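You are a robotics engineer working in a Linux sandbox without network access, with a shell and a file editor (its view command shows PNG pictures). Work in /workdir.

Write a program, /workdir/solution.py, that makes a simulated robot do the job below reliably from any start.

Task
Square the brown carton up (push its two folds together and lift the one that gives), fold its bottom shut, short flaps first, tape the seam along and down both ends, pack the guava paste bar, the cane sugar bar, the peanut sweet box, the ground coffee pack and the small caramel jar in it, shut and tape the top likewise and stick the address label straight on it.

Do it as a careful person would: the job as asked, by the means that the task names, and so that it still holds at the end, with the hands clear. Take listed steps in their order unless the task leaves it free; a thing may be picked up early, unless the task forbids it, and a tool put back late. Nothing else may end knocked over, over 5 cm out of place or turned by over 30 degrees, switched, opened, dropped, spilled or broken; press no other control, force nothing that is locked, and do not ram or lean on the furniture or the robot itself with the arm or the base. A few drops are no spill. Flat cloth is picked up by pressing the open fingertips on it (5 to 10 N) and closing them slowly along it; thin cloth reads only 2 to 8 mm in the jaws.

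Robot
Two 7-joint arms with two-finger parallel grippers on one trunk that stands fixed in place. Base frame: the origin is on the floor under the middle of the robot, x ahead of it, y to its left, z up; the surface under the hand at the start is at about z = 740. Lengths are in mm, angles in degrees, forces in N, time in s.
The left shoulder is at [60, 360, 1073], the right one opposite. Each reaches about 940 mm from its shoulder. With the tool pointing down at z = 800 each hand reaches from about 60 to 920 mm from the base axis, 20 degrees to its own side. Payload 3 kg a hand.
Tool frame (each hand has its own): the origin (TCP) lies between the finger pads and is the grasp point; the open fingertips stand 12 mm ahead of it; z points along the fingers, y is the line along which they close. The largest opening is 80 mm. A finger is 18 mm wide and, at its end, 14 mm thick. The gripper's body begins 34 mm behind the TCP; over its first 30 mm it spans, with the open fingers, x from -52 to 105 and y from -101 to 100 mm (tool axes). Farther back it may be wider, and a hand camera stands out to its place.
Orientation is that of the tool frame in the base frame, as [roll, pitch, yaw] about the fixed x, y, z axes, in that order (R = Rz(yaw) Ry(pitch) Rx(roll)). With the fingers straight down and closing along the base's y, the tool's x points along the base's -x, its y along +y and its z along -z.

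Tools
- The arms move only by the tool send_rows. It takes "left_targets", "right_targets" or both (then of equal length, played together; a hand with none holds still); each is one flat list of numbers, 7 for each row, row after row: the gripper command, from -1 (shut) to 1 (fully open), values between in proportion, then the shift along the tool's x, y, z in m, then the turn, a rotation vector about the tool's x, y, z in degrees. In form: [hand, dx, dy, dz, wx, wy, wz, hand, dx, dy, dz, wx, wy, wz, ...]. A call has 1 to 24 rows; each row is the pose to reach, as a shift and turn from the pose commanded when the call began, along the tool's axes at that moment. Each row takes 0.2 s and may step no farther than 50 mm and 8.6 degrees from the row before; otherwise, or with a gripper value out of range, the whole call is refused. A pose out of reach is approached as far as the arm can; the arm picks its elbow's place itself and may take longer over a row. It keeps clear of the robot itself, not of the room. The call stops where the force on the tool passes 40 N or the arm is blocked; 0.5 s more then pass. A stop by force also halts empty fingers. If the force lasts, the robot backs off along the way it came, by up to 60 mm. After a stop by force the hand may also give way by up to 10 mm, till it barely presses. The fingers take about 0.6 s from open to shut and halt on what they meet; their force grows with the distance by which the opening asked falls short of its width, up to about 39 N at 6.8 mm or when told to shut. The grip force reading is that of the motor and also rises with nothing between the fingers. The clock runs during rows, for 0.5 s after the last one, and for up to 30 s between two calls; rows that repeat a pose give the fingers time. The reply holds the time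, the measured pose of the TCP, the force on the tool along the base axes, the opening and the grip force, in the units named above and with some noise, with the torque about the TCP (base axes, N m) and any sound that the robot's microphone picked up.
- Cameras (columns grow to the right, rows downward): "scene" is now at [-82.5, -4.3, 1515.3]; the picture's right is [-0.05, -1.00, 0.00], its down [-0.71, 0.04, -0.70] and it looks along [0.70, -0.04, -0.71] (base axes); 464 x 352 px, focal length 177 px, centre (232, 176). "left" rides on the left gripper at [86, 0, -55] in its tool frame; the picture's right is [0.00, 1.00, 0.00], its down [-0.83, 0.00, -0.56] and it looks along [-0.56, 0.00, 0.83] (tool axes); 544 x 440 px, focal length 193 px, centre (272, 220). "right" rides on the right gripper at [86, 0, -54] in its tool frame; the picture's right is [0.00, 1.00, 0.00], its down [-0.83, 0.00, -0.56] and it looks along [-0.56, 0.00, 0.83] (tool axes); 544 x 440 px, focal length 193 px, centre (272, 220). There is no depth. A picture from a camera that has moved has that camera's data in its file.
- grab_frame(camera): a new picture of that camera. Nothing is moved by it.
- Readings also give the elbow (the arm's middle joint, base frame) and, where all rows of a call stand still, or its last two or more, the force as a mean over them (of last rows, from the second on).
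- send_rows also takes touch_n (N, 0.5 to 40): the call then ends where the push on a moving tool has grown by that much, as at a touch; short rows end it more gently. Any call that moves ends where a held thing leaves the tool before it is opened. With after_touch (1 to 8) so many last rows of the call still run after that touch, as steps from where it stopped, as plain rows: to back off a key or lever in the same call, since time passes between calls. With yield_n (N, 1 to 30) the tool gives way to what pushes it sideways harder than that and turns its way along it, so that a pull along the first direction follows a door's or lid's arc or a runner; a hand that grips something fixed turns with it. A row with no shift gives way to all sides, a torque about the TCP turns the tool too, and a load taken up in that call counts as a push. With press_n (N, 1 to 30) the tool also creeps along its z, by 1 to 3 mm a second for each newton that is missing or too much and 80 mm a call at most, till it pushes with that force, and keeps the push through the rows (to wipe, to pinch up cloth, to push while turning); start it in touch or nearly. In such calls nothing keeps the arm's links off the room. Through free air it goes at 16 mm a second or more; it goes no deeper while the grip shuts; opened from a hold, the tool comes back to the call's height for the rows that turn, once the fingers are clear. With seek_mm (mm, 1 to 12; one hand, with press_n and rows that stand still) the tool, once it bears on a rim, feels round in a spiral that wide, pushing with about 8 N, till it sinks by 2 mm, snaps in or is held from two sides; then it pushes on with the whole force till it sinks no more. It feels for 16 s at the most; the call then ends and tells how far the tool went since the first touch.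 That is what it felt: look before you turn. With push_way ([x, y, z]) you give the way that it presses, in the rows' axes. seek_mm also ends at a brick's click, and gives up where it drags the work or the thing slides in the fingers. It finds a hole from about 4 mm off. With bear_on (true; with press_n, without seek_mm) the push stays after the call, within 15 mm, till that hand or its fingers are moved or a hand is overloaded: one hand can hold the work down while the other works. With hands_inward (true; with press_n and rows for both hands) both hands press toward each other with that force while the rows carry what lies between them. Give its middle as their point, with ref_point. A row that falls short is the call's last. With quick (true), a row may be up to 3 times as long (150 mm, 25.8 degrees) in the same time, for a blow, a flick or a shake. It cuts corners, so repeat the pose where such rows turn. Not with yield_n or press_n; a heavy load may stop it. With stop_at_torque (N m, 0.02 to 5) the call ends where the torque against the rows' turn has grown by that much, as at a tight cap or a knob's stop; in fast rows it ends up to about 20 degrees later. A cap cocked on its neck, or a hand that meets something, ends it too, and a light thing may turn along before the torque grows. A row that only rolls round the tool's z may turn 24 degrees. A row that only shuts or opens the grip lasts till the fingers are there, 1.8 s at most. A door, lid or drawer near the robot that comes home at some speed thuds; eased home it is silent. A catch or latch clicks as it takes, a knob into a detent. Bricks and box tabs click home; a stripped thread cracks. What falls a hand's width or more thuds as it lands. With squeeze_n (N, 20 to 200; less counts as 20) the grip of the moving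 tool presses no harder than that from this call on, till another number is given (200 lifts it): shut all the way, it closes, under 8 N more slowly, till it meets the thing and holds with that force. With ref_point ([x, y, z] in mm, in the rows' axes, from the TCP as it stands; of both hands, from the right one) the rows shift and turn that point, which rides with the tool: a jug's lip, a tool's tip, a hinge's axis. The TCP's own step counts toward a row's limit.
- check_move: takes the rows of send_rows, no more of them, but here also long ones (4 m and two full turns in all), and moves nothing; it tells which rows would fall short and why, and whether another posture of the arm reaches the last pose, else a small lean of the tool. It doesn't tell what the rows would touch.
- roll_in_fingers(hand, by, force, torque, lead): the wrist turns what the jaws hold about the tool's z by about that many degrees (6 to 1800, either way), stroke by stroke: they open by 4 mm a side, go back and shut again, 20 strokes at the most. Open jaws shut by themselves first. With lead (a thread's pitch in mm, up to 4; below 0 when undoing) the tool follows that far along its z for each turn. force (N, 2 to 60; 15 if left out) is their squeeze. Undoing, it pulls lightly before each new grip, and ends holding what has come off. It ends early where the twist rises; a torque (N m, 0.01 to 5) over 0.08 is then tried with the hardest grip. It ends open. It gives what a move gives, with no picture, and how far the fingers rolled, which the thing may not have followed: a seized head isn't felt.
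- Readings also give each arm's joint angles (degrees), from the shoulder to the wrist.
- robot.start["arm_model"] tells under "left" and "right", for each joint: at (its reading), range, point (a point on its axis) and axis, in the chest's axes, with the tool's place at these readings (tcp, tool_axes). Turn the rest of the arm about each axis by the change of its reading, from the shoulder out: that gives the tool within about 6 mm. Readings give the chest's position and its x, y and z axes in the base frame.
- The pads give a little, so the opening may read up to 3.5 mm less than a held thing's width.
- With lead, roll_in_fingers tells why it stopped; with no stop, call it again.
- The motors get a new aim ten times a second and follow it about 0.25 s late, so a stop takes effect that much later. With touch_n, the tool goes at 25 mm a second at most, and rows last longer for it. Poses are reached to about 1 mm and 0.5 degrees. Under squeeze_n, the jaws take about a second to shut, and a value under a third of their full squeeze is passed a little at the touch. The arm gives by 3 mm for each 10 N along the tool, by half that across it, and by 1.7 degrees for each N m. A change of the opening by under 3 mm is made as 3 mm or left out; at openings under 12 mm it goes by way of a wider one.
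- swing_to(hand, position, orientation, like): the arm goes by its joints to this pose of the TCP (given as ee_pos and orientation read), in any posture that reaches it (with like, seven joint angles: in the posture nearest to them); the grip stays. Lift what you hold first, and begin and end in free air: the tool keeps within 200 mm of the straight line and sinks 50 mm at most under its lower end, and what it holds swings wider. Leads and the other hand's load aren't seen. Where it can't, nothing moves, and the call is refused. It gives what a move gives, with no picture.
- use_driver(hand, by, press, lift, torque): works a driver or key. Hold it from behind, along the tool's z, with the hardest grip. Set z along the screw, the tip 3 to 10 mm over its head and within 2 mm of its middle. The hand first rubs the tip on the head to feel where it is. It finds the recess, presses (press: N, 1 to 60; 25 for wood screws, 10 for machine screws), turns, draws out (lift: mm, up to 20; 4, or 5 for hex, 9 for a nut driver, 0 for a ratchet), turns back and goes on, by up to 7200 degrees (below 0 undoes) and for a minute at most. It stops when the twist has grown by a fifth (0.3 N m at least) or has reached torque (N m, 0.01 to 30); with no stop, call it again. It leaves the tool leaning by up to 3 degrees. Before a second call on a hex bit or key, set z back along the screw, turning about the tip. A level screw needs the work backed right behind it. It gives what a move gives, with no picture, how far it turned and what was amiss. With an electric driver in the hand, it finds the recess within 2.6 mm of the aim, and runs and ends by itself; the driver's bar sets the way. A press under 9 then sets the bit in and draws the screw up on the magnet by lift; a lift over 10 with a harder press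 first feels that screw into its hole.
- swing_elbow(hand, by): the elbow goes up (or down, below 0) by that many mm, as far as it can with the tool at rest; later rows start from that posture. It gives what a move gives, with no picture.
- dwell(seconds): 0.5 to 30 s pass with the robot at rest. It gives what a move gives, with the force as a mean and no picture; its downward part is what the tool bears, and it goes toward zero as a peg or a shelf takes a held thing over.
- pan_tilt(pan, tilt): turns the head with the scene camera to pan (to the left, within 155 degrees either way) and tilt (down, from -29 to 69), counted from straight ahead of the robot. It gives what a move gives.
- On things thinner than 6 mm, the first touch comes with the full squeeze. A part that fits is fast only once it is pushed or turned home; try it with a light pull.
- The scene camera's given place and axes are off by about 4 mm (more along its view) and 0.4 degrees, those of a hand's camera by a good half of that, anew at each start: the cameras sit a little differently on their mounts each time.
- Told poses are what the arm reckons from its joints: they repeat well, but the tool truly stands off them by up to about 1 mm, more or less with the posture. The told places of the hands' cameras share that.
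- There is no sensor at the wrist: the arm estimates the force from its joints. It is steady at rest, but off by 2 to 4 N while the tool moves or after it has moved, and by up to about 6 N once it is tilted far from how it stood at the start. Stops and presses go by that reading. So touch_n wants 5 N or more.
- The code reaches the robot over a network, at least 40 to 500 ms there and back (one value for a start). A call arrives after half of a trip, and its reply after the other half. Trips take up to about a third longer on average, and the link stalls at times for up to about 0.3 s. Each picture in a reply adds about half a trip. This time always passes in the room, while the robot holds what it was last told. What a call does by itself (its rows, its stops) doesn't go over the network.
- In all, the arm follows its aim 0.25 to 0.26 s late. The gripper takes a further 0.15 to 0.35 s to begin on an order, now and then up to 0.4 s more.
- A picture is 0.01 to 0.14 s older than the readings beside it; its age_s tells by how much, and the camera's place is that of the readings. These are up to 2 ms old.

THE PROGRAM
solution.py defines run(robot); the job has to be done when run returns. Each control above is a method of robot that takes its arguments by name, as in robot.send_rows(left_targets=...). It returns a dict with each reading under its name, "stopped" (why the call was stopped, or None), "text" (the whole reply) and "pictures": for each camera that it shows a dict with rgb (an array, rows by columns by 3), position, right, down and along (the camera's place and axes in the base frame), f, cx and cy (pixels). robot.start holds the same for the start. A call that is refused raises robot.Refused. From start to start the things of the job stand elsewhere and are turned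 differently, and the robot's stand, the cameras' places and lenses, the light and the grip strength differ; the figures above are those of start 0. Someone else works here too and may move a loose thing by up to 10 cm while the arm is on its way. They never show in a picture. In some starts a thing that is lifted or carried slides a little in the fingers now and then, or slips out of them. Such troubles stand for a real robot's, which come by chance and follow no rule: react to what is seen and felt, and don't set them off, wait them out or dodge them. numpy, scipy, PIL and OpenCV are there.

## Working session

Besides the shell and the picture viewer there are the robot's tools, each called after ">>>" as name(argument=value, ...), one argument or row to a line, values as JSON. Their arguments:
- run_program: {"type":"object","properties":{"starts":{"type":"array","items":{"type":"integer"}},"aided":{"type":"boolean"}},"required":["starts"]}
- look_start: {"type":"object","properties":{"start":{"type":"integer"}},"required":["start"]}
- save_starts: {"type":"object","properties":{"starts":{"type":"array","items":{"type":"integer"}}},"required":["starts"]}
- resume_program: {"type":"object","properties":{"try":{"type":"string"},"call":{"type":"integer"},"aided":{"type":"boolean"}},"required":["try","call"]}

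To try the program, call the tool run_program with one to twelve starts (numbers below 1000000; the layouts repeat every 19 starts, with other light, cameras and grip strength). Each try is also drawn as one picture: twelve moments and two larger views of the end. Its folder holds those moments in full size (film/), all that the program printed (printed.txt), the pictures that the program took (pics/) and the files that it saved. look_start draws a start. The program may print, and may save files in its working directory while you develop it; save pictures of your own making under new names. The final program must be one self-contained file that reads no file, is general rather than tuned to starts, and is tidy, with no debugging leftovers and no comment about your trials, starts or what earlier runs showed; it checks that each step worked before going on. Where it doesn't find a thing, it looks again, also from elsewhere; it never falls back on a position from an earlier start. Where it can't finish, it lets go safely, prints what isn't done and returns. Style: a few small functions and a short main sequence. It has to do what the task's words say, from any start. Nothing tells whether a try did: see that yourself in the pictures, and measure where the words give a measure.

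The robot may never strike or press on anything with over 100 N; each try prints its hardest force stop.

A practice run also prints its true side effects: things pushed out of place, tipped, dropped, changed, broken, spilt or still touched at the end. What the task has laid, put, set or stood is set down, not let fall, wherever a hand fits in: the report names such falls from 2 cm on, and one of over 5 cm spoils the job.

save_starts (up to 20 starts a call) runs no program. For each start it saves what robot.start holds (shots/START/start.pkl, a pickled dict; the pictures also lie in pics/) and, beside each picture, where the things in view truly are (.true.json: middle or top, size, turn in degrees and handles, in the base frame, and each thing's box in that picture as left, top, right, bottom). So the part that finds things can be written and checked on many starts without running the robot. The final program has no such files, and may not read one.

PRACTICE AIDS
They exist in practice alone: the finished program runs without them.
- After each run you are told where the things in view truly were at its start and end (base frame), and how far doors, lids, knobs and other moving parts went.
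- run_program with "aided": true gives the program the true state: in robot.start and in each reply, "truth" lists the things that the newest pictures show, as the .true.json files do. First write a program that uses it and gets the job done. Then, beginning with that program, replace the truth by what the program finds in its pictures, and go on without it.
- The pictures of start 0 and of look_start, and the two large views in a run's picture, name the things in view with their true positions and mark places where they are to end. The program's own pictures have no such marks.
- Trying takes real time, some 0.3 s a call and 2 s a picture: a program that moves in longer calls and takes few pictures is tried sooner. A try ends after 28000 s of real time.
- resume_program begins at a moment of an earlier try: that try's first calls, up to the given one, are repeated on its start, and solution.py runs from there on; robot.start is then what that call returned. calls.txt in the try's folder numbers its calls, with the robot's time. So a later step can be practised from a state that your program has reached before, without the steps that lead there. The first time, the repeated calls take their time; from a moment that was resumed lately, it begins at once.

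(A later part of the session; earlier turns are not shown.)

```bash
cd /workdir/runs; ls -la --time-style=full-iso 106_start*/log.txt 105_start*/log.txt; for s in 105_start26 106_start12 106_start14 106_start21 106_start8 106_start5 106_start15; do echo == $s; grep -E "FELT|FAIL" $s/log.txt | cut -c1-70 | tr '\n' ';' | cut -c1-900; echo; done
```

```text
-rw-r--r-- 1 agent agent  6043 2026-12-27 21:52:46.969533537 +0000 105_start14/log.txt
-rw-r--r-- 1 agent agent  6201 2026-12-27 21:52:44.025533669 +0000 105_start21/log.txt
-rw-r--r-- 1 agent agent 36064 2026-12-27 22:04:51.717500989 +0000 105_start26/log.txt
-rw-r--r-- 1 agent agent 13939 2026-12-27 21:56:01.058175855 +0000 105_start8/log.txt
-rw-r--r-- 1 agent agent 59766 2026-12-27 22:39:09.221408589 +0000 106_start12/log.txt
-rw-r--r-- 1 agent agent 25911 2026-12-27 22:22:53.345452414 +0000 106_start14/log.txt
-rw-r--r-- 1 agent agent 42635 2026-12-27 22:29:56.161433426 +0000 106_start15/log.txt
-rw-r--r-- 1 agent agent 25177 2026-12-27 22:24:10.837448934 +0000 106_start21/log.txt
-rw-r--r-- 1 agent agent 30771 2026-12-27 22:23:15.153451435 +0000 106_start5/log.txt
-rw-r--r-- 1 agent agent 23275 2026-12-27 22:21:42.649455589 +0000 106_start8/log.txt
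== 105_start26
FAIL 15 pack the small caramel jar Failed the fingers have missed @ pa;

== 106_start12
FAIL 5 fold the long bottom flaps Failed stopped in row 2 (left hand):;FELT feel_wall 141.1;FELT feel_top 5.4;FELT feel_wall -125.3;FAIL 6 tape the bottom Failed the tape is not cut @ tape_shut>tape_sea;FELT feel_wall 141.3;FELT feel_top 5.7;FELT feel_wall -130.3;FAIL 6 tape the bottom Failed the tape is not cut @ tape_shut>tape_sea;FELT feel_wall 141.1;FELT feel_top 6.3;FELT feel_wall -127.2;FAIL 6 tape the bottom Failed the tape is not cut @ tape_shut>tape_sea;FELT feel_wall 137.8;FELT feel_top 2.2;FELT feel_wall -128.4;FELT feel_wall 139.8;FELT feel_top 4.8;FELT feel_wall -135.7;FAIL 18 tape the top Failed the tape is not cut @ tape_shut>tape_seam_;FELT feel_wall 141.2;FELT feel_top 5.2;FAIL 18 tape the top Failed the roller finds no wall @ tape_shut>tape_;FELT feel_wall 139.1;FELT feel_top 4.3;FELT feel_wall -134.5;

== 106_start14
FELT feel_wall 134.1;FELT feel_top -2.9;FAIL 6 tape the bottom Failed the roller finds no wall @ tape_shut>tap;FELT feel_wall 135.9;FELT feel_top -1.3;FELT feel_wall -131.0;FAIL 15 pack the small caramel jar Failed a pose was out of reach @ pa;

== 106_start21
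FELT feel_wall 131.5;FELT feel_top -1.2;FELT feel_wall -134.4;FAIL 6 tape the bottom Failed a pose was out of reach @ tape_shut>tape;FELT feel_wall 130.9;FELT feel_top -1.6;FELT feel_wall -137.1;FAIL 6 tape the bottom Failed a pose was out of reach @ tape_shut>tape;FELT feel_wall 130.0;FELT feel_top -1.6;FELT feel_wall -137.6;FAIL 6 tape the bottom Failed the tape is not cut @ tape_shut>tape_sea;FELT feel_wall 132.7;FELT feel_top 0.1;FELT feel_wall -129.0;FAIL 6 tape the bottom Failed a pose was out of reach @ tape_shut>tape;

== 106_start8
FELT feel_wall 141.9;FELT feel_top -0.1;FELT feel_wall -127.6;FAIL 12 pack the peanut sweet box Failed a pose was out of reach @ pac;FAIL 12 pack the peanut sweet box Failed a pose was out of reach @ pac;FAIL 12 pack the peanut sweet box Failed a pose was out of reach @ pac;FAIL 12 pack the peanut sweet box Failed a pose was out of reach @ pac;

== 106_start5
FAIL 1 square the carton up Failed stopped in row 5 (right hand): the ;FAIL 1 square the carton up Failed stopped in row 16 (left hand): the ;FAIL 6 tape the bottom Slipped it slipped out of the fingers @ tape_sh;FELT feel_wall 138.6;FELT feel_top 2.4;FELT feel_wall -131.9;FAIL 7 turn the carton over Slipped it slipped out of the fingers @ tu;FAIL 12 pack the peanut sweet box Failed a pose was out of reach @ pac;FAIL 12 pack the peanut sweet box Failed a pose was out of reach @ pac;FAIL 12 pack the peanut sweet box Failed a pose was out of reach @ pac;FAIL 12 pack the peanut sweet box Failed a pose was out of reach @ pac;

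== 106_start15
FAIL 1 square the carton up Failed stopped in row 3 (right hand): the ;FAIL 1 square the carton up Failed stopped in row 5 (left hand): the f;FELT feel_wall 135.0;FELT feel_top -1.0;FELT feel_wall -134.3;FAIL 11 pack the ground coffee pack Failed the fingers have missed @ p;FELT feel_wall 137.9;FELT feel_top 2.0;FELT feel_wall -137.7;FAIL 18 tape the top Failed the tape does not hold the flaps @ tape_sh;FELT feel_wall 137.5;FELT feel_top 1.2;FELT feel_wall -137.4;
```

```bash
cd /workdir/runs; awk '/^STEP 6/,/^STEP 7/' 105_start26/log.txt | cut -c1-170; awk '/^STEP 18/,/^STEP 19/' 106_start12/log.txt | cut -c1-170 | head -60
```

```text
STEP 6 tape the bottom n=95 t=209
  96 t213 lookouts>swing r[620 -330 1100] F[-1 1 0] w50.2 q[15 1 -12 113 0 66 3]
FIT 97 tape gun 0.86 654 -207 -9 | err -2.0 -3.0 -1.2 tilt 0
  98 t219 approach>swing r[704 -215 1005] F[-1 -1 0] w50.2 q[10 23 3 97 -1 60 -157]
  99 t220 slide_gun>approach r[703 -216 915] F[-1 2 1] w40.3
FIT 100 tape gun 0.91 660 -201 -9 | err 3.5 3.0 -1.2 tilt 0
  101 t222 slide_gun>take r[708 -210 826] F[0 1 -1] w40.3
  102 t225 slide_gun>take r[709 -209 785] F[0 1 1] w40.3
  103 t227 take>grip r[709 -209 785] F[1 0 1] w21.9
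  104 t229 take_gun>slide_gun r[706 -200 785] F[0 -1 -2] w21.9
  105 t231 slide_gun>grip r[706 -200 786] F[0 0 -1] w39.9
  106 t233 take_gun>slide_gun r[705 -200 936] F[0 2 0] w39.9
  107 t234 approach>swing r[649 -191 976] F[1 0 0] w39.9 q[3 11 12 127 -36 22 -125]
  108 t236 take_gun>approach r[650 -191 887] F[1 0 0] w39.9
FIT 109 tape gun 0.92 658 -188 -10 | err 5.4 2.8 -1.4 tilt 0
  110 t238 take_gun>take r[690 -194 805] F[-1 0 0] w39.9
  111 t240 take_gun>take r[708 -197 769] F[1 0 3] w39.9
  112 t243 take>grip r[708 -198 768] F[0 0 0] w22.0
  113 t244 tape_shut>take_gun r[707 -198 798] F[1 -1 -5] w21.9
  114 t247 tape_shut>take_gun r[708 -197 1068] F[0 0 -5] w21.9
  115 t252 tape_shut>tape_far_end r[781 -188 1129] F[0 0 -5] w21.9
  116 t254 tape_far_end>swing r[887 -156 1050] F[-1 2 -3] w21.9 q[-26 68 61 63 29 44 -34]
  117 t257 tape_far_end>swing l[648 209 1097] F[0 0 1] w50.0 q[-5 5 18 112 4 55 -29]
  118 t259 tape_far_end>hold_flaps l[570 117 1002] F[-1 0 2] w80.0
  119 t261 tape_far_end>hold_flaps l[571 118 951] F[0 0 12] w79.2
  120 t264 hold_flaps>press l[571 118 941] F[-4 1 24] w78.5
  121 t267 tape_far_end>roll r[869 -140 954] F[0 1 -4] w21.9
  122 t270 feel_wall>roll r[855 -129 956] F[0 0 -3] w21.9 heard: rip stopped in row 9 (right hand): the force on the tool changed by as much as was asked; the commanded p
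  123 t271 tape_far_end>roll r[858 -130 969] F[2 -2 -2] w22.0 heard: rip
  124 t275 tape_far_end>roll r[797 -79 1098] F[-1 1 -4] w21.9
  125 t278 tape_far_end>elbow r[797 -79 1098] F[0 1 -4] w21.9 q[-41 83 88 92 -60 23 3]
  126 t280 tape_far_end>roll r[760 -46 1121] F[0 0 -4] w21.9
  127 t282 tape_far_end>elbow r[760 -45 1120] F[0 1 -5] w21.9 q[-41 84 92 97 -87 27 15]
  128 t284 tape_far_end>roll r[723 -14 1127] F[1 0 -3] w21.9
  129 t285 tape_far_end>press r[722 -14 1123] F[3 0 6] w21.9
  130 t288 roll_on_top>rub r[656 43 1123] F[2 -1 6] w21.9 heard: rip, rip
  131 t290 tape_seam_and_near_end>release_flaps l[570 118 966] F[-2 0 1] w80.0
  132 t294 tape_seam_and_near_end>release_flaps l[618 474 1098] F[-1 -1 1] w80.0
  133 t297 roll_on_top>rub r[545 140 1121] F[1 -1 2] w21.9 heard: rip, rip, rip
  134 t302 tape_seam_and_near_end>roll r[395 268 1019] F[2 0 -3] w21.9
  135 t307 tape_seam_and_near_end>hold_flaps l[655 46 1000] F[1 -2 2] w80.0
  136 t309 tape_seam_and_near_end>hold_flaps l[653 45 947] F[0 -2 1] w80.0
  137 t312 hold_flaps>press l[653 46 941] F[-7 2 24] w80.0
  138 t314 feel_wall>roll r[405 259 1022] F[0 0 -4] w21.9 heard: rip stopped in row 7 (right hand): the force on the tool changed by as much as was asked; the commanded p
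  139 t317 tape_seam_and_near_end>roll r[404 258 977] F[-4 6 -2] w22.0 heard: rip
  140 t319 tape_seam_and_near_end>roll r[419 247 1003] F[-3 2 -5] w22.0
  141 t321 tape_seam_and_near_end>roll r[434 235 1023] F[-4 3 -5] w22.0
  142 t322 tape_seam_and_near_end>roll r[445 226 1035] F[-3 2 -4] w22.0
  143 t324 tape_seam_and_near_end>roll r[456 216 1046] F[-3 3 -5] w22.0 heard: snap
  144 t327 tape_seam_and_near_end>roll r[414 253 1016] F[1 -1 -4] w22.0
  145 t329 tape_seam_and_near_end>release_flaps l[653 46 963] F[0 -1 0] w80.0
  146 t333 tape_seam_and_near_end>release_flaps l[619 472 1094] F[-1 -3 2] w80.0
  147 t337 tape_shut>tape_seam_and_near_end r[532 150 1026] F[0 1 -3] w21.9
  148 t341 tape_shut>put_gun_down r[708 -199 801] F[0 0 -4] w21.9
  149 t343 tape_shut>put_gun_down r[706 -201 769] F[2 0 0] w21.9
  150 t345 put_gun_down>grip r[706 -201 769] F[2 -1 4] w39.9
  151 t347 tape_shut>put_gun_down r[705 -202 998] F[0 -1 -1] w39.9
  152 t349 measure_carton>swing l[600 292 1191] F[-1 -2 3] w80.0 q[-4 -4 4 108 22 78 -95]
  153 t353 measure_carton>swing r[600 -148 1190] F[-1 2 -1] w39.9 q[8 -1 8 105 22 71 -82]
FIT 154 card 0.98 bottom up 629 70 -40.8 c88 flaps [90 45 106 106] | true in [627 71 921] yaw 140.0 bw [570 6 876] bbf=90 fbf=90 ftf=2 lbf=90 lw=89 rbf=90
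STEP 7 turn the carton over n=155 t=353
STEP 18 tape the top n=562 t=1164
  563 t1167 tape_shut>swing l[685 94 1014] F[0 1 -1] w50.0 q[29 21 -7 101 9 50 -31]
  564 t1170 lookouts>swing r[620 -330 1100] F[0 -1 1] w50.0 q[5 1 -2 113 0 66 3]
FIT 565 tape gun 0.84 680 -339 3 | err 5.0 -1.0 -0.6 tilt 0
  566 t1176 approach>swing r[731 -336 1004] F[0 1 1] w50.0 q[-4 25 7 94 -4 61 -179]
  567 t1177 slide_gun>approach r[729 -336 916] F[2 0 1] w40.2
FIT 568 tape gun 0.83 671 -336 3 | err -4.2 1.8 -1.4 tilt 0
  569 t1178 slide_gun>take r[722 -334 824] F[0 0 0] w40.2
  570 t1180 slide_gun>take r[721 -334 784] F[-1 1 0] w40.2
  571 t1182 take>grip r[721 -334 785] F[0 1 0] w22.0
  572 t1184 take_gun>slide_gun r[729 -326 785] F[1 0 -3] w22.0
  573 t1186 slide_gun>grip r[729 -326 786] F[0 0 -1] w39.9
  574 t1187 take_gun>slide_gun r[729 -326 936] F[1 1 0] w39.9
  575 t1189 approach>swing r[672 -330 976] F[1 2 0] w39.9 q[-39 14 40 130 -26 15 -161]
  576 t1191 take_gun>approach r[672 -329 887] F[2 1 -1] w39.9
FIT 577 tape gun 0.82 680 -327 3 | err -2.8 3.0 -0.4 tilt 0
  578 t1192 take_gun>take r[713 -326 805] F[0 1 0] w39.9
  579 t1195 take_gun>take r[730 -324 768] F[2 2 -1] w39.9
  580 t1197 take>grip r[730 -324 768] F[2 2 -1] w22.0
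  581 t1198 tape_shut>take_gun r[730 -324 798] F[1 1 -5] w22.0
  582 t1201 tape_shut>take_gun r[729 -325 1068] F[1 2 -4] w22.0
  583 t1206 tape_shut>tape_far_end r[780 -298 1130] F[2 0 -4] w22.0
  584 t1209 tape_far_end>swing r[877 -297 1050] F[0 1 -5] w22.0 q[-40 62 59 74 37 44 -40]
  585 t1211 tape_far_end>hold_flaps l[596 13 918] F[0 0 -1] w80.1
  586 t1213 tape_far_end>hold_flaps l[597 13 866] F[0 1 11] w78.8
  587 t1216 hold_flaps>press l[597 12 858] F[-4 3 24] w78.0
  588 t1218 tape_far_end>go r[871 -293 872] F[3 0 -5] w22.0
  589 t1221 feel_wall>go r[852 -273 873] F[4 0 -4] w22.0 heard: rip stopped in row 10 (right hand): the force on the tool changed by as much as was asked; the commanded p
FELT feel_wall 139.8
  590 t1222 tape_far_end>go r[856 -276 883] F[5 -5 -5] w22.8 heard: rip
  591 t1226 tape_far_end>go r[803 -216 1018] F[2 1 -3] w22.0
  592 t1228 tape_far_end>elbow r[804 -217 1018] F[1 2 -5] w22.0 q[-55 80 79 102 -44 14 -13]
  593 t1230 tape_far_end>go r[768 -178 1040] F[2 1 -4] w22.0
  594 t1231 tape_far_end>elbow r[768 -178 1040] F[2 2 -4] w22.0 q[-56 81 82 105 -88 16 16]
  595 t1233 tape_far_end>go r[735 -141 1048] F[4 1 2] w22.0 heard: rip
  596 t1235 feel_top>press r[735 -141 1048] F[4 1 6] w22.0
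FELT feel_top 4.8
  597 t1238 along_top>rub r[672 -70 1049] F[3 1 8] w22.0 heard: rip, rip
  598 t1240 tape_seam_and_near_end>release_flaps l[596 13 882] F[1 0 -3] w80.1
  599 t1244 tape_seam_and_near_end>release_flaps l[620 362 1096] F[1 0 -2] w80.1
  600 t1247 along_top>rub r[576 36 1049] F[3 1 6] w22.0 heard: rip, rip, rip
  601 t1252 tape_seam_and_near_end>go r[438 190 936] F[4 2 -6] w22.0
  602 t1257 tape_seam_and_near_end>hold_flaps l[670 -68 919] F[0 -2 0] w80.1
  603 t1260 tape_seam_and_near_end>hold_flaps l[669 -68 863] F[-1 -1 0] w80.1
  604 t1262 hold_flaps>press l[669 -68 858] F[-9 5 25] w80.1
  605 t1264 feel_wall>go r[444 183 936] F[3 1 -4] w22.4 heard: rip stopped in row 5 (right hand): the force on the tool changed by as much as was asked; the commanded pos
FELT feel_wall -135.7
  606 t1267 tape_seam_and_near_end>go r[444 182 896] F[-1 5 -4] w23.1 heard: rip, snap, rip
  607 t1268 tape_seam_and_near_end>go r[457 169 923] F[3 3 -6] w23.1
  608 t1270 tape_seam_and_near_end>go r[469 154 943] F[4 3 -4] w23.1
  609 t1271 tape_seam_and_near_end>go r[480 143 956] F[3 1 -4] w23.1
  610 t1273 tape_seam_and_near_end>go r[491 131 967] F[3 2 -4] w23.1
FAIL 18 tape the top Failed the tape is not cut @ tape_shut>tape_seam_and_near_end>require
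    bbf=90 btf=90 fbf=90 ftf=90 lbf=90 ltf=90 lw=88 rbf=90 rtf=90
  614 t1275 let_go>grip l[670 -69 858] F[-6 3 23] w80.1
  615 t1278 let_go l[670 -68 1036] F[0 0 -2] w80.1
  616 t1281 park>swing l[620 329 1100] F[0 0 -2] w80.1 q[7 1 -4 113 0 66 3]
  617 t1283 let_go r[465 100 1066] F[3 2 -6] w23.1 heard: snap
  618 t1289 let_go r[730 -325 866] F[2 1 -4] w22.0
  619 t1290 let_go r[730 -324 799] F[0 2 -4] w22.0
```

```bash
cd /workdir/dev; cat unf.py ld.py; ls /workdir/runs/106_start12/*.pkl | tr '\n' ' ' | sed 's#/workdir/runs/106_start12/##g'; ls /workdir/runs/106_start12 | grep -v -E "pkl|jpg"; grep -E "^FIT.*card|^STEP" /workdir/runs/106_start12/log.txt | cut -c1-150
```

```text
# unf.py run/fitNNN.pkl ... : unfolded top + end walls as seen by each camera
from ld import *
import pickle
rows=[]
for f in sys.argv[1:]:
    pics,_,c,_=pickle.load(open(glob.glob('/workdir/runs/'+f)[0],'rb')); c=Carton(**c); ims=[]
    s,w=np.meshgrid(np.arange(-215,215,.8),np.arange(95,-95,-.8))
    pts=c.at(0,0,2)+np.clip(s,-124,124)[...,None]*c.u+w[...,None]*c.w-np.maximum(abs(s)-124,0)[...,None]*Z
    for p in pics:
        v=View(p); im=cv2.remap(np.ascontiguousarray(p['rgb'][...,::-1]),np.float32(v.project(pts)),None,cv2.INTER_CUBIC)
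        for k in (-174,-124,124,174): cv2.line(im,(int((k+215)/.8),0),(int((k+215)/.8),25),(0,255,0))
        ims.append(im)
    rows.append(np.hstack(ims))
cv2.imwrite('/tmp/u.png',np.vstack(rows))
import sys,json,glob,time
for f in sorted(glob.glob('/workdir/dev/p/*.py')): exec(open(f).read())
np.set_printoptions(precision=2,suppress=True,linewidth=200)
def pic(f):
    c=json.load(open(f[:-4]+'.json')); c={k:np.array(v) for k,v in c.items()}; c['rgb']=cv2.imread(f)[...,::-1]; return c
def V(run,n): return View(pic(glob.glob(f'/workdir/runs/{run}_*/pics/{n:03d}_*.png')[0]))
def g(a,lo,hi): return cv2.cvtColor(np.uint8(np.clip((a-lo)/(hi-lo),0,1)*255),cv2.COLOR_GRAY2BGR)
fit003.pkl fit010.pkl fit018.pkl fit042.pkl fit056.pkl fit065.pkl fit078.pkl fit100.pkl fit120.pkl fit185.pkl fit250.pkl fit315.pkl fit366.pkl fit390.pkl fit401.pkl fit410.pkl fit418.pkl fit541.pkl fit561.pkl fit626.pkl fit677.pkl fit728.pkl state0.pkl state1.pkl state10.pkl state11.pkl state12.pkl state13.pkl state14.pkl state15.pkl state16.pkl state17.pkl state18.pkl state19.pkl state2.pkl state20.pkl state21.pkl state3.pkl state4.pkl state5.pkl state6.pkl state7.pkl state8.pkl state9.pkl calls.txt
film
film.png
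log.txt
pics
printed.txt
solution.py
STEP 0 find the things n=0 t=0
FIT 3 card 0.99 lying 686 25 14.1 c2 flaps [0 0 0 0] | true in [621 99 828] yaw -76.0 bw  lw=2
STEP 1 square the carton up n=8 t=9
FIT 10 card 0.99 lying 686 25 13.9 c2 flaps [0 0 0 0] | true in [621 99 828] yaw -76.0 bw  lw=2
FIT 18 card 0.99 lying 592 -44 1.7 c2 flaps [0 0 0 0] | true in [542 42 828] yaw -89.0 bw [591 -126 752] lw=2
FIT 42 card 0.98 lying 593 -30 5.1 c69 flaps [0 0 0 0] | true in [543 -6 828] yaw -85.0 bw [592 -63 904] lw=69
STEP 2 stand it bottom up n=43 t=75
FIT 56 card 0.98 bottom up 622 -18 -46.1 c81 flaps [6 4 6 -2] | true in [627 -33 921] yaw 135.0 bw [546 -71 876] bbf=-1 lw=80
STEP 3 spread the long bottom flaps n=57 t=112
FIT 65 card 0.97 bottom up 622 -15 -46.7 c85 flaps [8 4 -49 -48] | true in [626 -24 921] yaw 134.0 bw [550 -68 876] bbf=-48 fbf=-48 lw=83
STEP 4 fold the short bottom flaps n=66 t=131
FIT 78 card 0.98 bottom up 622 -16 -46.7 c92 flaps [77 81 -50 -48] | true in [621 -20 921] yaw 135.0 bw [556 -77 876] bbf=-48 fbf=-48 lbf=67 lw=88 rbf
STEP 5 fold the long bottom flaps n=79 t=156
FIT 100 card 0.97 bottom up 639 6 -47.8 c90 flaps [78 81 -48 12] | true in [637 1 921] yaw 133.0 bw [570 -54 876] bbf=13 fbf=-48 ftf=3 lbf=71 lw=88 rb
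STEP 5 fold the long bottom flaps n=101 t=194
FIT 120 card 0.98 bottom up 640 5 -47.8 c91 flaps [91 91 43 48] | true in [638 -1 921] yaw 132.0 bw [570 -56 876] bbf=50 btf=1 fbf=40 ftf=2 lbf=88 lw=
STEP 6 tape the bottom n=121 t=235
FIT 185 card 0.98 bottom up 645 -1 -48.2 c91 flaps [91 91 54 85] | true in [642 -6 921] yaw 132.0 bw [575 -61 876] bbf=90 fbf=90 ftf=2 lbf=90 lw=88 rb
STEP 6 tape the bottom n=186 t=373
FIT 250 card 0.98 bottom up 648 -5 -48.6 c91 flaps [91 84 52 86] | true in [646 -10 921] yaw 132.0 bw [578 -64 876] bbf=90 fbf=90 ftf=2 lbf=90 lw=88 r
STEP 6 tape the bottom n=251 t=511
FIT 315 card 0.98 bottom up 651 -9 -48.6 c91 flaps [83 92 51 84] | true in [648 -14 921] yaw 131.0 bw [580 -68 876] bbf=90 fbf=90 ftf=1 lbf=90 lw=88 r
STEP 6 tape the bottom n=316 t=647
FIT 366 card 0.98 bottom up 655 -15 -48.6 c90 flaps [82 90 106 85] | true in [654 -19 921] yaw 131.0 bw [586 -73 876] bbf=90 fbf=90 ftf=1 lbf=90 lw=88
STEP 7 turn the carton over n=367 t=768
FIT 390 card 0.98 upright 635 -7 -91.1 c92 flaps [6 -2 0 2] | true in [705 -13 951] yaw 90.0 bw [720 -10 792] bbf=90 fbf=90 ftf=1 lbf=90 lw=88 rbf=90
STEP 8 set it straight n=391 t=816
FIT 401 card 0.98 upright 636 -30 -45.0 c93 flaps [4 -2 6 -2] | true in [633 -36 748] yaw 135.0 bw [692 29 792] bbf=90 fbf=90 lbf=90 lw=88 rbf=90
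STEP 9 spread the long top flaps n=402 t=836
FIT 410 card 0.98 upright 639 -30 -45.4 c93 flaps [3 -3 -50 -49] | true in [638 -33 748] yaw 135.0 bw [696 31 792] bbf=90 btf=-48 fbf=90 ftf=-48 lbf=9
STEP 10 spread the short top flaps n=411 t=855
FIT 418 card 0.98 upright 639 -32 -47.6 c92 flaps [-50 -47 -48 -48] | true in [637 -36 748] yaw 133.0 bw [697 27 792] bbf=90 btf=-48 fbf=90 ftf=-48 lb
STEP 11 pack the ground coffee pack n=419 t=874
STEP 12 pack the peanut sweet box n=449 t=938
STEP 13 pack the guava paste bar n=479 t=999
STEP 14 pack the cane sugar bar n=495 t=1030
STEP 15 pack the small caramel jar n=511 t=1063
STEP 16 fold the short top flaps n=529 t=1099
FIT 541 card 0.98 upright 642 -40 -48.4 c92 flaps [64 64 -50 -48] | true in [640 -43 748] yaw 132.0 bw [702 18 792] bbf=90 btf=-48 fbf=90 ftf=-48 lbf=
STEP 17 fold the long top flaps n=542 t=1126
FIT 561 card 0.98 upright 643 -39 -48.0 c92 flaps [91 91 42 56] | true in [640 -43 748] yaw 132.0 bw [702 18 792] bbf=90 btf=39 fbf=90 ftf=50 lbf=90 l
STEP 18 tape the top n=562 t=1164
FIT 626 card 0.97 upright 643 -39 -48.0 c94 flaps [91 83 42 81] | true in [640 -43 748] yaw 132.0 bw [703 17 792] bbf=90 btf=90 fbf=90 ftf=90 lbf=90 l
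STEP 18 tape the top n=627 t=1307
FIT 677 card 0.97 upright 647 -45 -48.8 c93 flaps [91 91 43 81] | true in [640 -43 748] yaw 132.0 bw [707 13 792] bbf=90 btf=90 fbf=90 ftf=90 lbf=90 l
STEP 18 tape the top n=678 t=1425
FIT 728 card 0.98 upright 649 -45 -48.9 c93 flaps [90 85 106 80] | true in [640 -43 748] yaw 132.0 bw [709 12 792] bbf=90 btf=90 fbf=90 ftf=90 lbf=90 
STEP 19 stick the label on n=729 t=1547
STEP 20 put the gun back n=787 t=1643
STEP 21 clear the hands n=798 t=1664
```

```bash
cd /workdir/dev; python3 unf.py 106_start12/fit185.pkl 106_start12/fit626.pkl 105_start26/fit154.pkl
```

```text
(no output)
```

View /tmp/u.png

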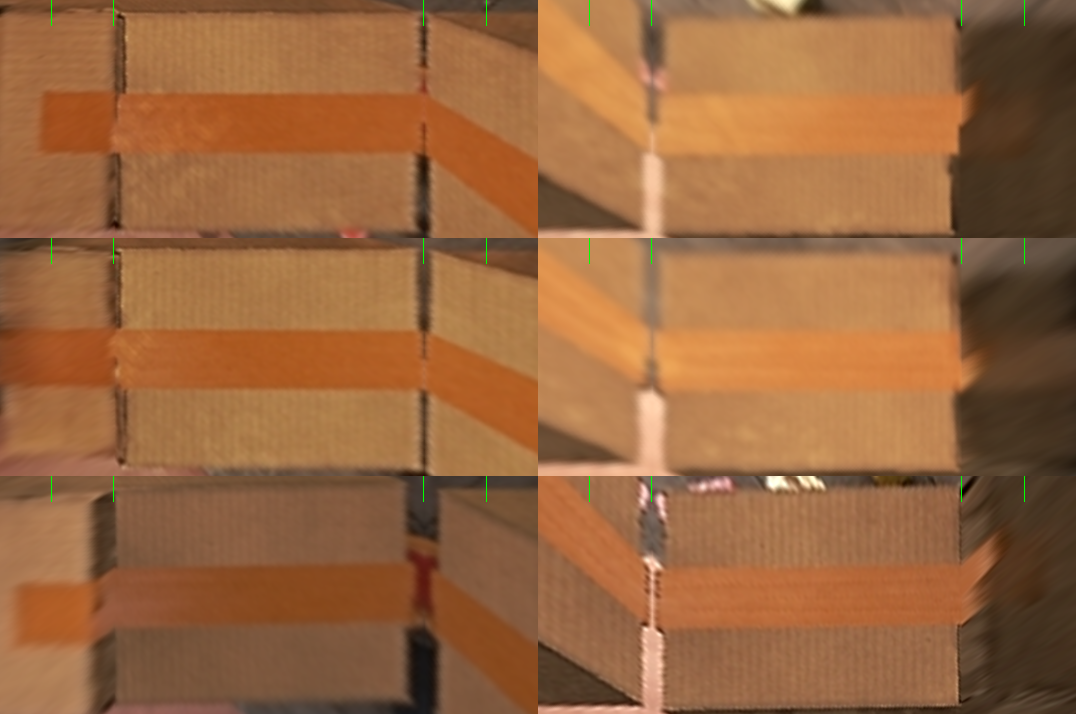

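```bash
cd /workdir/runs; for s in 106_start5 106_start15; do echo == $s; awk '/^STEP 1 /{p=1} /^STEP 2 /{p=0} p' $s/log.txt | grep -E "open_out|overbend|FAIL|FIT" | cut -c1-150; done
```

```text
== 106_start5
FIT 7 card 0.99 lying 724 -76 9.8 c2 flaps [0 0 0 0] | true in [664 0 828] yaw -80.0 bw [737 -159 752] lw=2
FIT 15 card 0.99 lying 595 -134 3.8 c2 flaps [0 0 0 0] | true in [544 -52 828] yaw -86.0 bw [599 -219 752] lw=2
FIT 23 card 0.99 lying 588 -139 0.0 c2 flaps [0 0 0 0] | true in [543 -54 828] yaw -90.0 bw [588 -224 752] lw=2
  25 t39 open_out>swing l[589 87 913] F[0 0 1] w60.0 q[10 20 18 117 -9 44 -57]
  26 t40 open_out>swing r[576 -334 925] F[2 0 -2] w60.0 q[2 16 1 117 -1 67 -38]
  27 t42 square_up>open_out l[589 87 767] F[1 0 0] w50.2 r[585 -336 796] F[3 1 3] w79.8 stopped in row 5 (right hand): the force on the tool passed it
FAIL 1 square the carton up Failed stopped in row 5 (right hand): the force on the tool passed its limit at 42 N (the readings are from after the stop
FIT 39 card 0.95 lying 591 -137 0.0 c4 flaps [0 0 0 0] | true in [542 -54 828] yaw -90.0 bw [588 -223 752] lw=2
FIT 43 card 0.98 lying 588 -138 0.2 c2 flaps [0 0 0 0] | true in [542 -54 828] yaw -90.0 bw [588 -223 752] lw=2
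  45 t76 open_out>swing l[588 87 913] F[0 0 0] w50.2 q[12 20 16 117 -8 44 -57]
  46 t79 open_out>swing r[576 -334 926] F[1 0 -2] w80.2 q[1 16 2 117 -2 67 -37]
  47 t81 square_up>open_out l[588 88 754] F[-1 -1 0] w50.2 r[577 -333 766] F[1 2 1] w80.2
  48 t82 square_up>open_out l[589 81 754] F[0 12 3] w50.2 r[578 -326 768] F[0 -8 4] w80.2
  49 t84 open_out>press r[577 -311 769] F[-4 -17 9] w80.2
  50 t86 open_out>rub r[576 -307 772] F[1 -24 -2] w80.2
  51 t88 open_out>rub r[577 -305 785] F[0 -26 0] w80.2
  52 t90 open_out>rub r[577 -301 807] F[-1 -24 2] w80.2
  53 t92 open_out>rub r[577 -294 832] F[0 -19 4] w80.2
  54 t94 open_out>rub r[578 -286 858] F[-1 -12 4] w80.2
  55 t96 open_out>rub r[578 -275 881] F[2 -2 -1] w80.2
  56 t100 square_up>open_out l[593 92 759] F[1 6 2] w50.2 r[581 -216 922] F[3 -5 -1] w80.2 stopped in row 16 (left hand): the force on the tool passed
FAIL 1 square the carton up Failed stopped in row 16 (left hand): the force on the tool passed its limit at 43 N (the readings are from after the stop
FIT 68 card 0.98 lying 596 -74 2.1 c15 flaps [0 0 0 0] | true in [546 1 828] yaw -88.0 bw [597 -161 790] lw=15
  70 t123 open_out>swing l[588 149 914] F[-1 0 2] w50.2 q[9 16 13 123 -5 41 -63]
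  71 t126 open_out>swing r[590 -267 953] F[1 0 -1] w80.2 q[9 17 1 111 0 72 -34]
  72 t127 square_up>open_out l[587 149 753] F[0 0 0] w50.2 r[590 -266 794] F[0 0 -2] w80.2
  73 t129 square_up>open_out l[588 137 754] F[-1 0 1] w50.2 r[589 -255 793] F[1 -2 -3] w80.2
  74 t134 square_up>open_out l[592 147 761] F[-5 25 17] w50.2 r[588 -152 917] F[2 -16 7] w80.2
  75 t136 square_up>open_out l[589 141 756] F[-1 10 7] w50.2 r[587 -132 918] F[1 -5 6] w80.2
  76 t138 open_out>press r[587 -132 918] F[0 -6 17] w80.2
  77 t140 square_up>overbend l[587 161 763] F[-1 -1 1] w50.2
  78 t143 square_up>overbend l[584 289 1039] F[-1 0 1] w50.2
  79 t146 square_up>overbend r[585 -79 902] F[0 4 11] w80.2
  80 t149 square_up>overbend r[584 -41 868] F[0 -9 19] w79.8
  81 t151 overbend>press r[584 -40 867] F[2 -7 21] w79.8
  82 t156 square_up>overbend r[586 -202 905] F[0 0 3] w80.2
  83 t158 square_up>overbend r[586 -200 1063] F[2 0 -3] w80.2
FIT 86 card 0.96 lying 597 -65 3.6 c68 flaps [0 0 0 0] | true in [547 -37 828] yaw -86.0 bw [596 -96 903] lw=68
== 106_start15
FIT 7 card 0.99 lying 666 150 11.1 c2 flaps [0 0 0 0] | true in [609 223 828] yaw -78.0 bw [687 66 752] lw=2
FIT 15 card 0.99 lying 588 86 0.9 c2 flaps [0 0 0 0] | true in [545 169 828] yaw -89.0 bw [593 0 752] lw=2
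  17 t28 open_out>swing l[585 312 914] F[1 0 0] w60.0 q[2 10 3 132 -1 38 -83]
  18 t30 open_out>swing r[579 -111 926] F[-1 1 2] w60.0 q[16 25 9 104 2 71 -19]
  19 t32 square_up>open_out l[584 311 754] F[2 0 1] w50.2 r[579 -108 765] F[-1 -1 1] w80.2
  20 t34 square_up>open_out l[585 299 754] F[1 0 1] w50.2 r[578 -98 766] F[-1 0 0] w80.2
  21 t36 open_out>press r[581 -84 765] F[1 -22 1] w80.2
  22 t38 open_out>rub r[580 -82 772] F[0 -25 2] w80.2
  23 t40 open_out>rub r[580 -80 785] F[2 -26 3] w80.2
  24 t41 open_out>rub r[581 -76 806] F[-1 -24 4] w80.2
  25 t43 open_out>rub r[580 -70 832] F[0 -18 6] w80.2
  26 t45 open_out>rub r[579 -60 857] F[1 -12 5] w80.2
  27 t47 open_out>rub r[578 -48 881] F[-1 -3 2] w80.2
  28 t48 square_up>open_out l[584 304 754] F[2 1 -1] w50.2 r[579 -38 880] F[0 -3 0] w80.2 stopped in row 3 (right hand): the force on the tool passed 
FAIL 1 square the carton up Failed stopped in row 3 (right hand): the force on the tool passed its limit at 40 N (the readings are from after the stop
FIT 40 card 0.99 lying 598 102 0.4 c12 flaps [0 0 0 0] | true in [551 184 828] yaw -89.0 bw [597 18 780] lw=12 rbf=1
  42 t73 open_out>swing l[597 326 914] F[3 -1 0] w50.2 q[3 11 1 129 0 39 -86]
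  43 t75 open_out>swing r[587 -91 947] F[-2 0 1] w80.2 q[17 26 10 99 2 74 -17]
  44 t77 square_up>open_out l[595 325 754] F[1 -1 0] w50.2 r[586 -92 788] F[0 0 2] w80.2 stopped in row 5 (left hand): the force on the tool passed it
FAIL 1 square the carton up Failed stopped in row 5 (left hand): the force on the tool passed its limit at 40 N (the readings are from after the stop)
FIT 56 card 0.99 lying 598 101 0.4 c12 flaps [0 0 0 0] | true in [551 184 828] yaw -89.0 bw [597 18 778] lw=11
  58 t103 open_out>swing l[597 325 914] F[1 -1 0] w50.2 q[3 12 1 129 0 39 -86]
  59 t105 open_out>swing r[587 -92 946] F[-1 -1 3] w80.2 q[16 26 10 99 2 74 -17]
  60 t107 square_up>open_out l[597 325 754] F[2 0 1] w50.2 r[588 -91 786] F[0 0 1] w80.2
  61 t108 square_up>open_out l[597 314 754] F[1 0 1] w50.2 r[587 -80 786] F[1 1 2] w80.2
  62 t114 square_up>open_out l[599 324 761] F[-2 22 16] w50.2 r[591 20 914] F[1 -16 6] w80.2
  63 t115 square_up>open_out l[598 318 757] F[1 7 7] w50.2 r[589 43 918] F[1 -7 7] w80.2
  64 t117 open_out>press r[590 44 918] F[-2 -8 18] w80.2 the left forearm leant on something, up to 5 N
  65 t119 square_up>overbend l[597 337 764] F[1 -2 0] w50.2 the left forearm leant on something, up to 4 N
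  66 t122 square_up>overbend l[595 464 1039] F[2 1 0] w50.2
  67 t125 square_up>overbend r[588 98 904] F[2 2 11] w80.2
  68 t128 square_up>overbend r[587 138 868] F[0 -2 5] w80.2
  69 t131 overbend>press r[587 138 867] F[-4 -5 19] w79.8
  70 t135 square_up>overbend r[587 -25 905] F[1 -1 6] w79.8
  71 t137 square_up>overbend r[586 -24 1064] F[0 0 1] w80.2
FIT 74 card 0.99 lying 600 114 1.5 c68 flaps [0 0 0 0] | true in [552 142 828] yaw -88.0 bw [599 81 903] bbf=2 lw=68
```

```bash
cd /workdir/runs; for s in 106_start12 106_start8 106_start21 106_start14; do echo == $s; awk '/^STEP 1 /{p=1} /^STEP 2 /{p=0} p' $s/log.txt | grep -E "open_out|FAIL|FIT" | tail -11| cut -c1-130; done; awk '/^STEP 5 /{p=1} /^FAIL 5/{print; exit} p' 106_start12/log.txt | cut -c1-250
```

```text
== 106_start12
  23 t33 square_up>open_out l[585 170 754] F[-1 2 -1] w50.0 r[584 -228 765] F[0 0 0] w80.1
  24 t35 open_out>press r[586 -210 765] F[2 -24 0] w80.1
  25 t37 open_out>rub r[586 -208 772] F[0 -26 1] w80.1
  26 t38 open_out>rub r[586 -207 785] F[1 -26 2] w80.1
  27 t40 open_out>rub r[586 -203 807] F[0 -24 3] w80.1
  28 t42 open_out>rub r[586 -196 832] F[1 -20 7] w80.1
  29 t44 open_out>rub r[585 -187 857] F[0 -12 5] w80.1
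  30 t46 open_out>rub r[584 -175 881] F[1 -4 0] w80.1
  31 t50 square_up>open_out l[588 178 759] F[-1 19 14] w50.0 r[583 -100 918] F[0 -11 9] w80.1
  32 t52 open_out>press r[584 -100 917] F[-4 -12 18] w80.1
FIT 42 card 0.98 lying 593 -30 5.1 c69 flaps [0 0 0 0] | true in [543 -6 828] yaw -85.0 bw [592 -63 904] lw=69
== 106_start8
  20 t33 square_up>open_out l[588 175 753] F[0 0 -2] w49.9 r[580 -222 765] F[-1 -1 -1] w80.0
  21 t35 open_out>press r[581 -208 764] F[1 -24 1] w80.0
  22 t37 open_out>rub r[581 -205 772] F[1 -26 0] w80.0
  23 t39 open_out>rub r[581 -204 784] F[2 -25 1] w80.0
  24 t41 open_out>rub r[582 -199 806] F[0 -24 3] w80.0
  25 t43 open_out>rub r[581 -192 832] F[-1 -18 5] w80.0
  26 t46 open_out>rub r[581 -182 857] F[-1 -12 3] w80.0
  27 t48 open_out>rub r[579 -170 880] F[-2 -4 -1] w80.0
  28 t52 square_up>open_out l[589 181 756] F[-1 10 6] w49.9 r[581 -94 918] F[0 -8 8] w80.0
  29 t54 open_out>press r[581 -93 918] F[-1 -9 18] w80.0
FIT 39 card 0.98 lying 593 -23 2.8 c68 flaps [0 0 0 0] | true in [549 3 828] yaw -87.0 bw [597 -58 903] bbf=2 lw=68
== 106_start21
  20 t26 square_up>open_out l[590 98 754] F[1 2 1] w50.1 r[572 -299 766] F[0 0 1] w80.1
  21 t29 open_out>press r[572 -284 766] F[-1 -23 0] w80.1
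  22 t30 open_out>rub r[573 -283 774] F[-1 -26 -1] w80.1
  23 t32 open_out>rub r[573 -281 786] F[1 -26 2] w80.1
  24 t34 open_out>rub r[574 -276 808] F[1 -22 5] w80.1
  25 t36 open_out>rub r[574 -269 834] F[-1 -18 6] w80.1
  26 t38 open_out>rub r[574 -260 858] F[0 -12 5] w80.1
  27 t40 open_out>rub r[572 -249 881] F[-1 -4 0] w80.1
  28 t43 square_up>open_out l[591 101 756] F[0 9 6] w50.1 r[576 -170 918] F[1 -7 5] w80.1
  29 t45 open_out>press r[576 -170 917] F[-3 -8 18] w80.1
FIT 39 card 0.98 lying 594 -101 0.9 c72 flaps [0 0 0 0] | true in [547 -71 828] yaw -90.0 bw [592 -121 908] lw=73
== 106_start14
  20 t29 square_up>open_out l[582 95 754] F[0 0 2] w50.0 r[575 -302 767] F[1 2 1] w80.0
  21 t32 open_out>press r[577 -288 767] F[2 -23 1] w80.0
  22 t33 open_out>rub r[577 -286 774] F[3 -26 1] w80.0
  23 t35 open_out>rub r[577 -284 787] F[2 -25 4] w80.0
  24 t37 open_out>rub r[577 -280 807] F[2 -23 6] w80.0
  25 t39 open_out>rub r[577 -273 833] F[1 -18 8] w80.0
  26 t40 open_out>rub r[577 -264 858] F[0 -11 6] w80.0
  27 t42 open_out>rub r[575 -252 881] F[1 -2 3] w80.0
  28 t46 square_up>open_out l[585 102 760] F[-2 18 14] w50.0 r[576 -174 918] F[2 -11 10] w80.0
  29 t48 open_out>press r[577 -174 918] F[0 -12 18] w80.0
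FIT 39 card 0.98 lying 591 -99 3.0 c72 flaps [0 0 0 0] | true in [545 -76 828] yaw -87.0 bw [592 -126 907] lw=72
STEP 5 fold the long bottom flaps n=79 t=156
  80 t159 fold_long_flaps>swing l[694 52 1097] F[0 1 0] w50.0 q[26 29 1 74 0 77 -111]
  81 t161 fold_long_flaps>swing r[484 -146 1097] F[0 2 0] w50.4 q[25 -19 1 138 4 52 -20]
  82 t162 shut_long_flaps>fold_long_flaps l[658 18 993] F[-1 1 -1] w80.1
  83 t165 shut_long_flaps>fold_long_flaps l[659 18 934] F[0 0 5] w79.4
  84 t166 fold_long_flaps>fold r[483 -147 947] F[0 0 -1] w50.4
  85 t170 fold_long_flaps>fold r[550 -88 1004] F[-1 -1 0] w50.4
  86 t171 fold_long_flaps>fold r[564 -74 1000] F[-1 0 1] w50.4
  87 t174 fold_long_flaps>fold r[588 -51 971] F[0 3 7] w50.8
  88 t175 fold_long_flaps>fold r[589 -51 971] F[-1 1 5] w50.4 stopped in row 2 (left hand): the arm was blocked (hand on something outside); the commanded pose is now the m
FAIL 5 fold the long bottom flaps Failed stopped in row 2 (left hand): the arm was blocked (hand on something outside); the commanded pose is now the measured one @ shut_long_flaps>fold_long_flaps>fold>move><genexpr>>play>call>call>require
```

```bash
cd /workdir/runs; for s in 105_start26 105_start8 106_start12 106_start8 106_start21 106_start14 106_start5 106_start15; do echo == $s; awk '/^STEP (5|17) /{p=1;print last} /^STEP (6|18) /{p=0} /^FIT.*card/{last=$0} p' $s/log.txt | grep -E "fold|FIT" | grep -v STEP | sed -E 's/^ +[0-9]+ t[0-9]+ [a-z_>]+ //; s/[lr]\[[^]]*\] //g; s/ w[0-9.]+//g; s/q\[[^]]*\]//; s/FIT.*true in/\nT/; s/bw.*//' | tr '\n' ' ' | sed 's/  */ /g' | cut -c1-700; echo; done
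```

```text
== 105_start26
 T [622 70 921] yaw 141.0 F[-1 -3 1] F[0 0 0] F[1 -1 1] F[-1 -2 5] F[0 2 -1] F[-1 -2 -2] F[0 -2 1] F[0 0 10] F[-2 1 7] F[-1 0 1] F[-1 0 2] F[-1 2 3] F[0 0 2] F[-1 -1 10] F[2 0 9] F[-1 0 0] F[0 0 -1] T [621 72 921] yaw 141.0 T [632 58 748] yaw 138.0 F[-2 -1 1] F[0 0 0] F[0 -1 2] F[-2 -1 5] F[-1 0 1] F[-3 -3 1] F[-3 0 1] F[-3 0 7] F[-4 1 7] F[0 -2 -1] F[0 0 1] F[0 1 1] F[2 2 3] F[-1 -2 9] F[0 -1 8] F[-1 0 2] F[0 0 0] T [633 58 748] yaw 138.0 

== 105_start8
 T [624 -12 921] yaw 137.0 F[-1 -1 -2] F[1 0 0] F[-1 -1 0] F[-1 0 3] F[0 0 0] F[-1 -1 0] F[0 -3 0] F[0 0 8] F[0 1 7] F[-1 -2 -5] F[-1 -1 -3] F[2 0 -3] F[1 0 -1] F[-3 -2 6] F[3 -2 5] F[-3 -1 -2] F[0 0 0] T [624 -12 921] yaw 137.0 

== 106_start12
 T [621 -20 921] yaw 135.0 F[0 1 0] F[0 2 0] F[-1 1 -1] F[0 0 5] F[0 0 -1] F[-1 -1 0] F[-1 0 1] F[0 3 7] F[-1 1 5] stopped in row 2 (left hand): the arm was blocked (hand on something outside); the commanded pose is now the m FAIL 5 fold the long bottom flaps Failed stopped in row 2 (left hand): the arm was blocked (hand on something outside); the commanded pose is now the measured one @ shut_long_flaps>fold_long_flaps>fold>move><genexpr>>play>call>call>require T [637 1 921] yaw 133.0 T [637 1 921] yaw 133.0 F[-1 1 1] F[0 0 0] F[0 1 0] F[-1 1 5] F[0 0 0] F[1 2 0] F[0 -1 1] F[1 1 5] F[0 1 5] F[1 0 0] F[0 0 2] F[3 3 0] F[2 3 0] F[0 2 8] F[3 0 10] F[1 0 0] F[1 1 0] T [638 -1 921] yaw 132.0 T [6

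== 106_start8
 T [619 -8 921] yaw 137.0 F[0 -1 -1] F[1 0 0] F[-1 1 -2] F[-2 0 4] F[1 0 1] F[-2 -2 0] F[0 -2 -1] F[1 0 8] F[1 0 6] F[0 -3 -2] F[-1 -1 0] F[2 1 -2] F[1 2 1] F[0 -2 5] F[1 1 6] F[-2 1 -2] F[1 0 -1] T [621 -11 921] yaw 135.0 

== 106_start21
 T [628 -69 921] yaw 137.0 F[0 -1 1] F[0 0 0] F[0 -1 1] F[-1 2 6] F[-1 -1 0] F[-2 -4 0] F[-3 -2 1] F[-1 -1 7] F[-2 -1 7] F[0 -2 0] F[0 -2 2] F[1 1 1] F[1 0 1] F[0 0 9] F[4 -1 7] F[0 0 0] F[-1 -1 -1] T [626 -66 921] yaw 137.0 

== 106_start14
 T [625 -48 921] yaw 136.0 F[2 1 1] F[1 0 -1] F[1 1 2] F[-1 0 2] F[1 1 2] F[-3 -1 1] F[-2 -3 2] F[-1 0 8] F[0 1 9] F[0 0 0] F[0 1 4] F[1 4 2] F[1 3 3] F[-1 1 8] F[1 0 9] F[0 0 2] F[0 0 2] T [622 -44 921] yaw 137.0 

== 106_start5
 T [621 -14 921] yaw 137.0 F[0 -1 0] F[1 0 -3] F[-1 -1 1] F[0 -1 5] F[1 -2 -1] F[0 -3 -4] F[1 -3 0] F[0 2 7] F[3 -2 5] F[-1 0 1] F[-1 1 0] F[1 3 1] F[1 2 0] F[0 0 8] F[3 -1 7] F[0 0 0] F[1 0 -1] T [621 -11 921] yaw 137.0 

== 106_start15
 T [619 46 921] yaw 140.0 F[4 0 0] F[-1 1 2] F[4 -1 1] F[1 -2 4] F[-1 0 2] F[-1 -2 2] F[-2 0 2] F[-2 1 8] F[-2 1 8] F[1 -2 1] F[2 -3 0] F[3 -1 -1] F[2 0 0] F[2 -3 6] F[3 -3 6] F[1 -2 0] F[-1 0 1] T [619 45 921] yaw 139.0 T [640 25 748] yaw 139.0 F[2 -2 -1] F[0 0 2] F[0 0 0] F[2 -1 4] F[0 0 2] F[-2 -2 2] F[-3 -1 2] F[-2 -1 8] F[-4 0 8] F[2 -2 -2] F[1 -1 0] F[3 -1 -1] F[2 -2 -1] F[1 -3 6] F[2 -2 6] F[1 -1 1] F[-1 1 0] T [640 25 748] yaw 139.0 
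```

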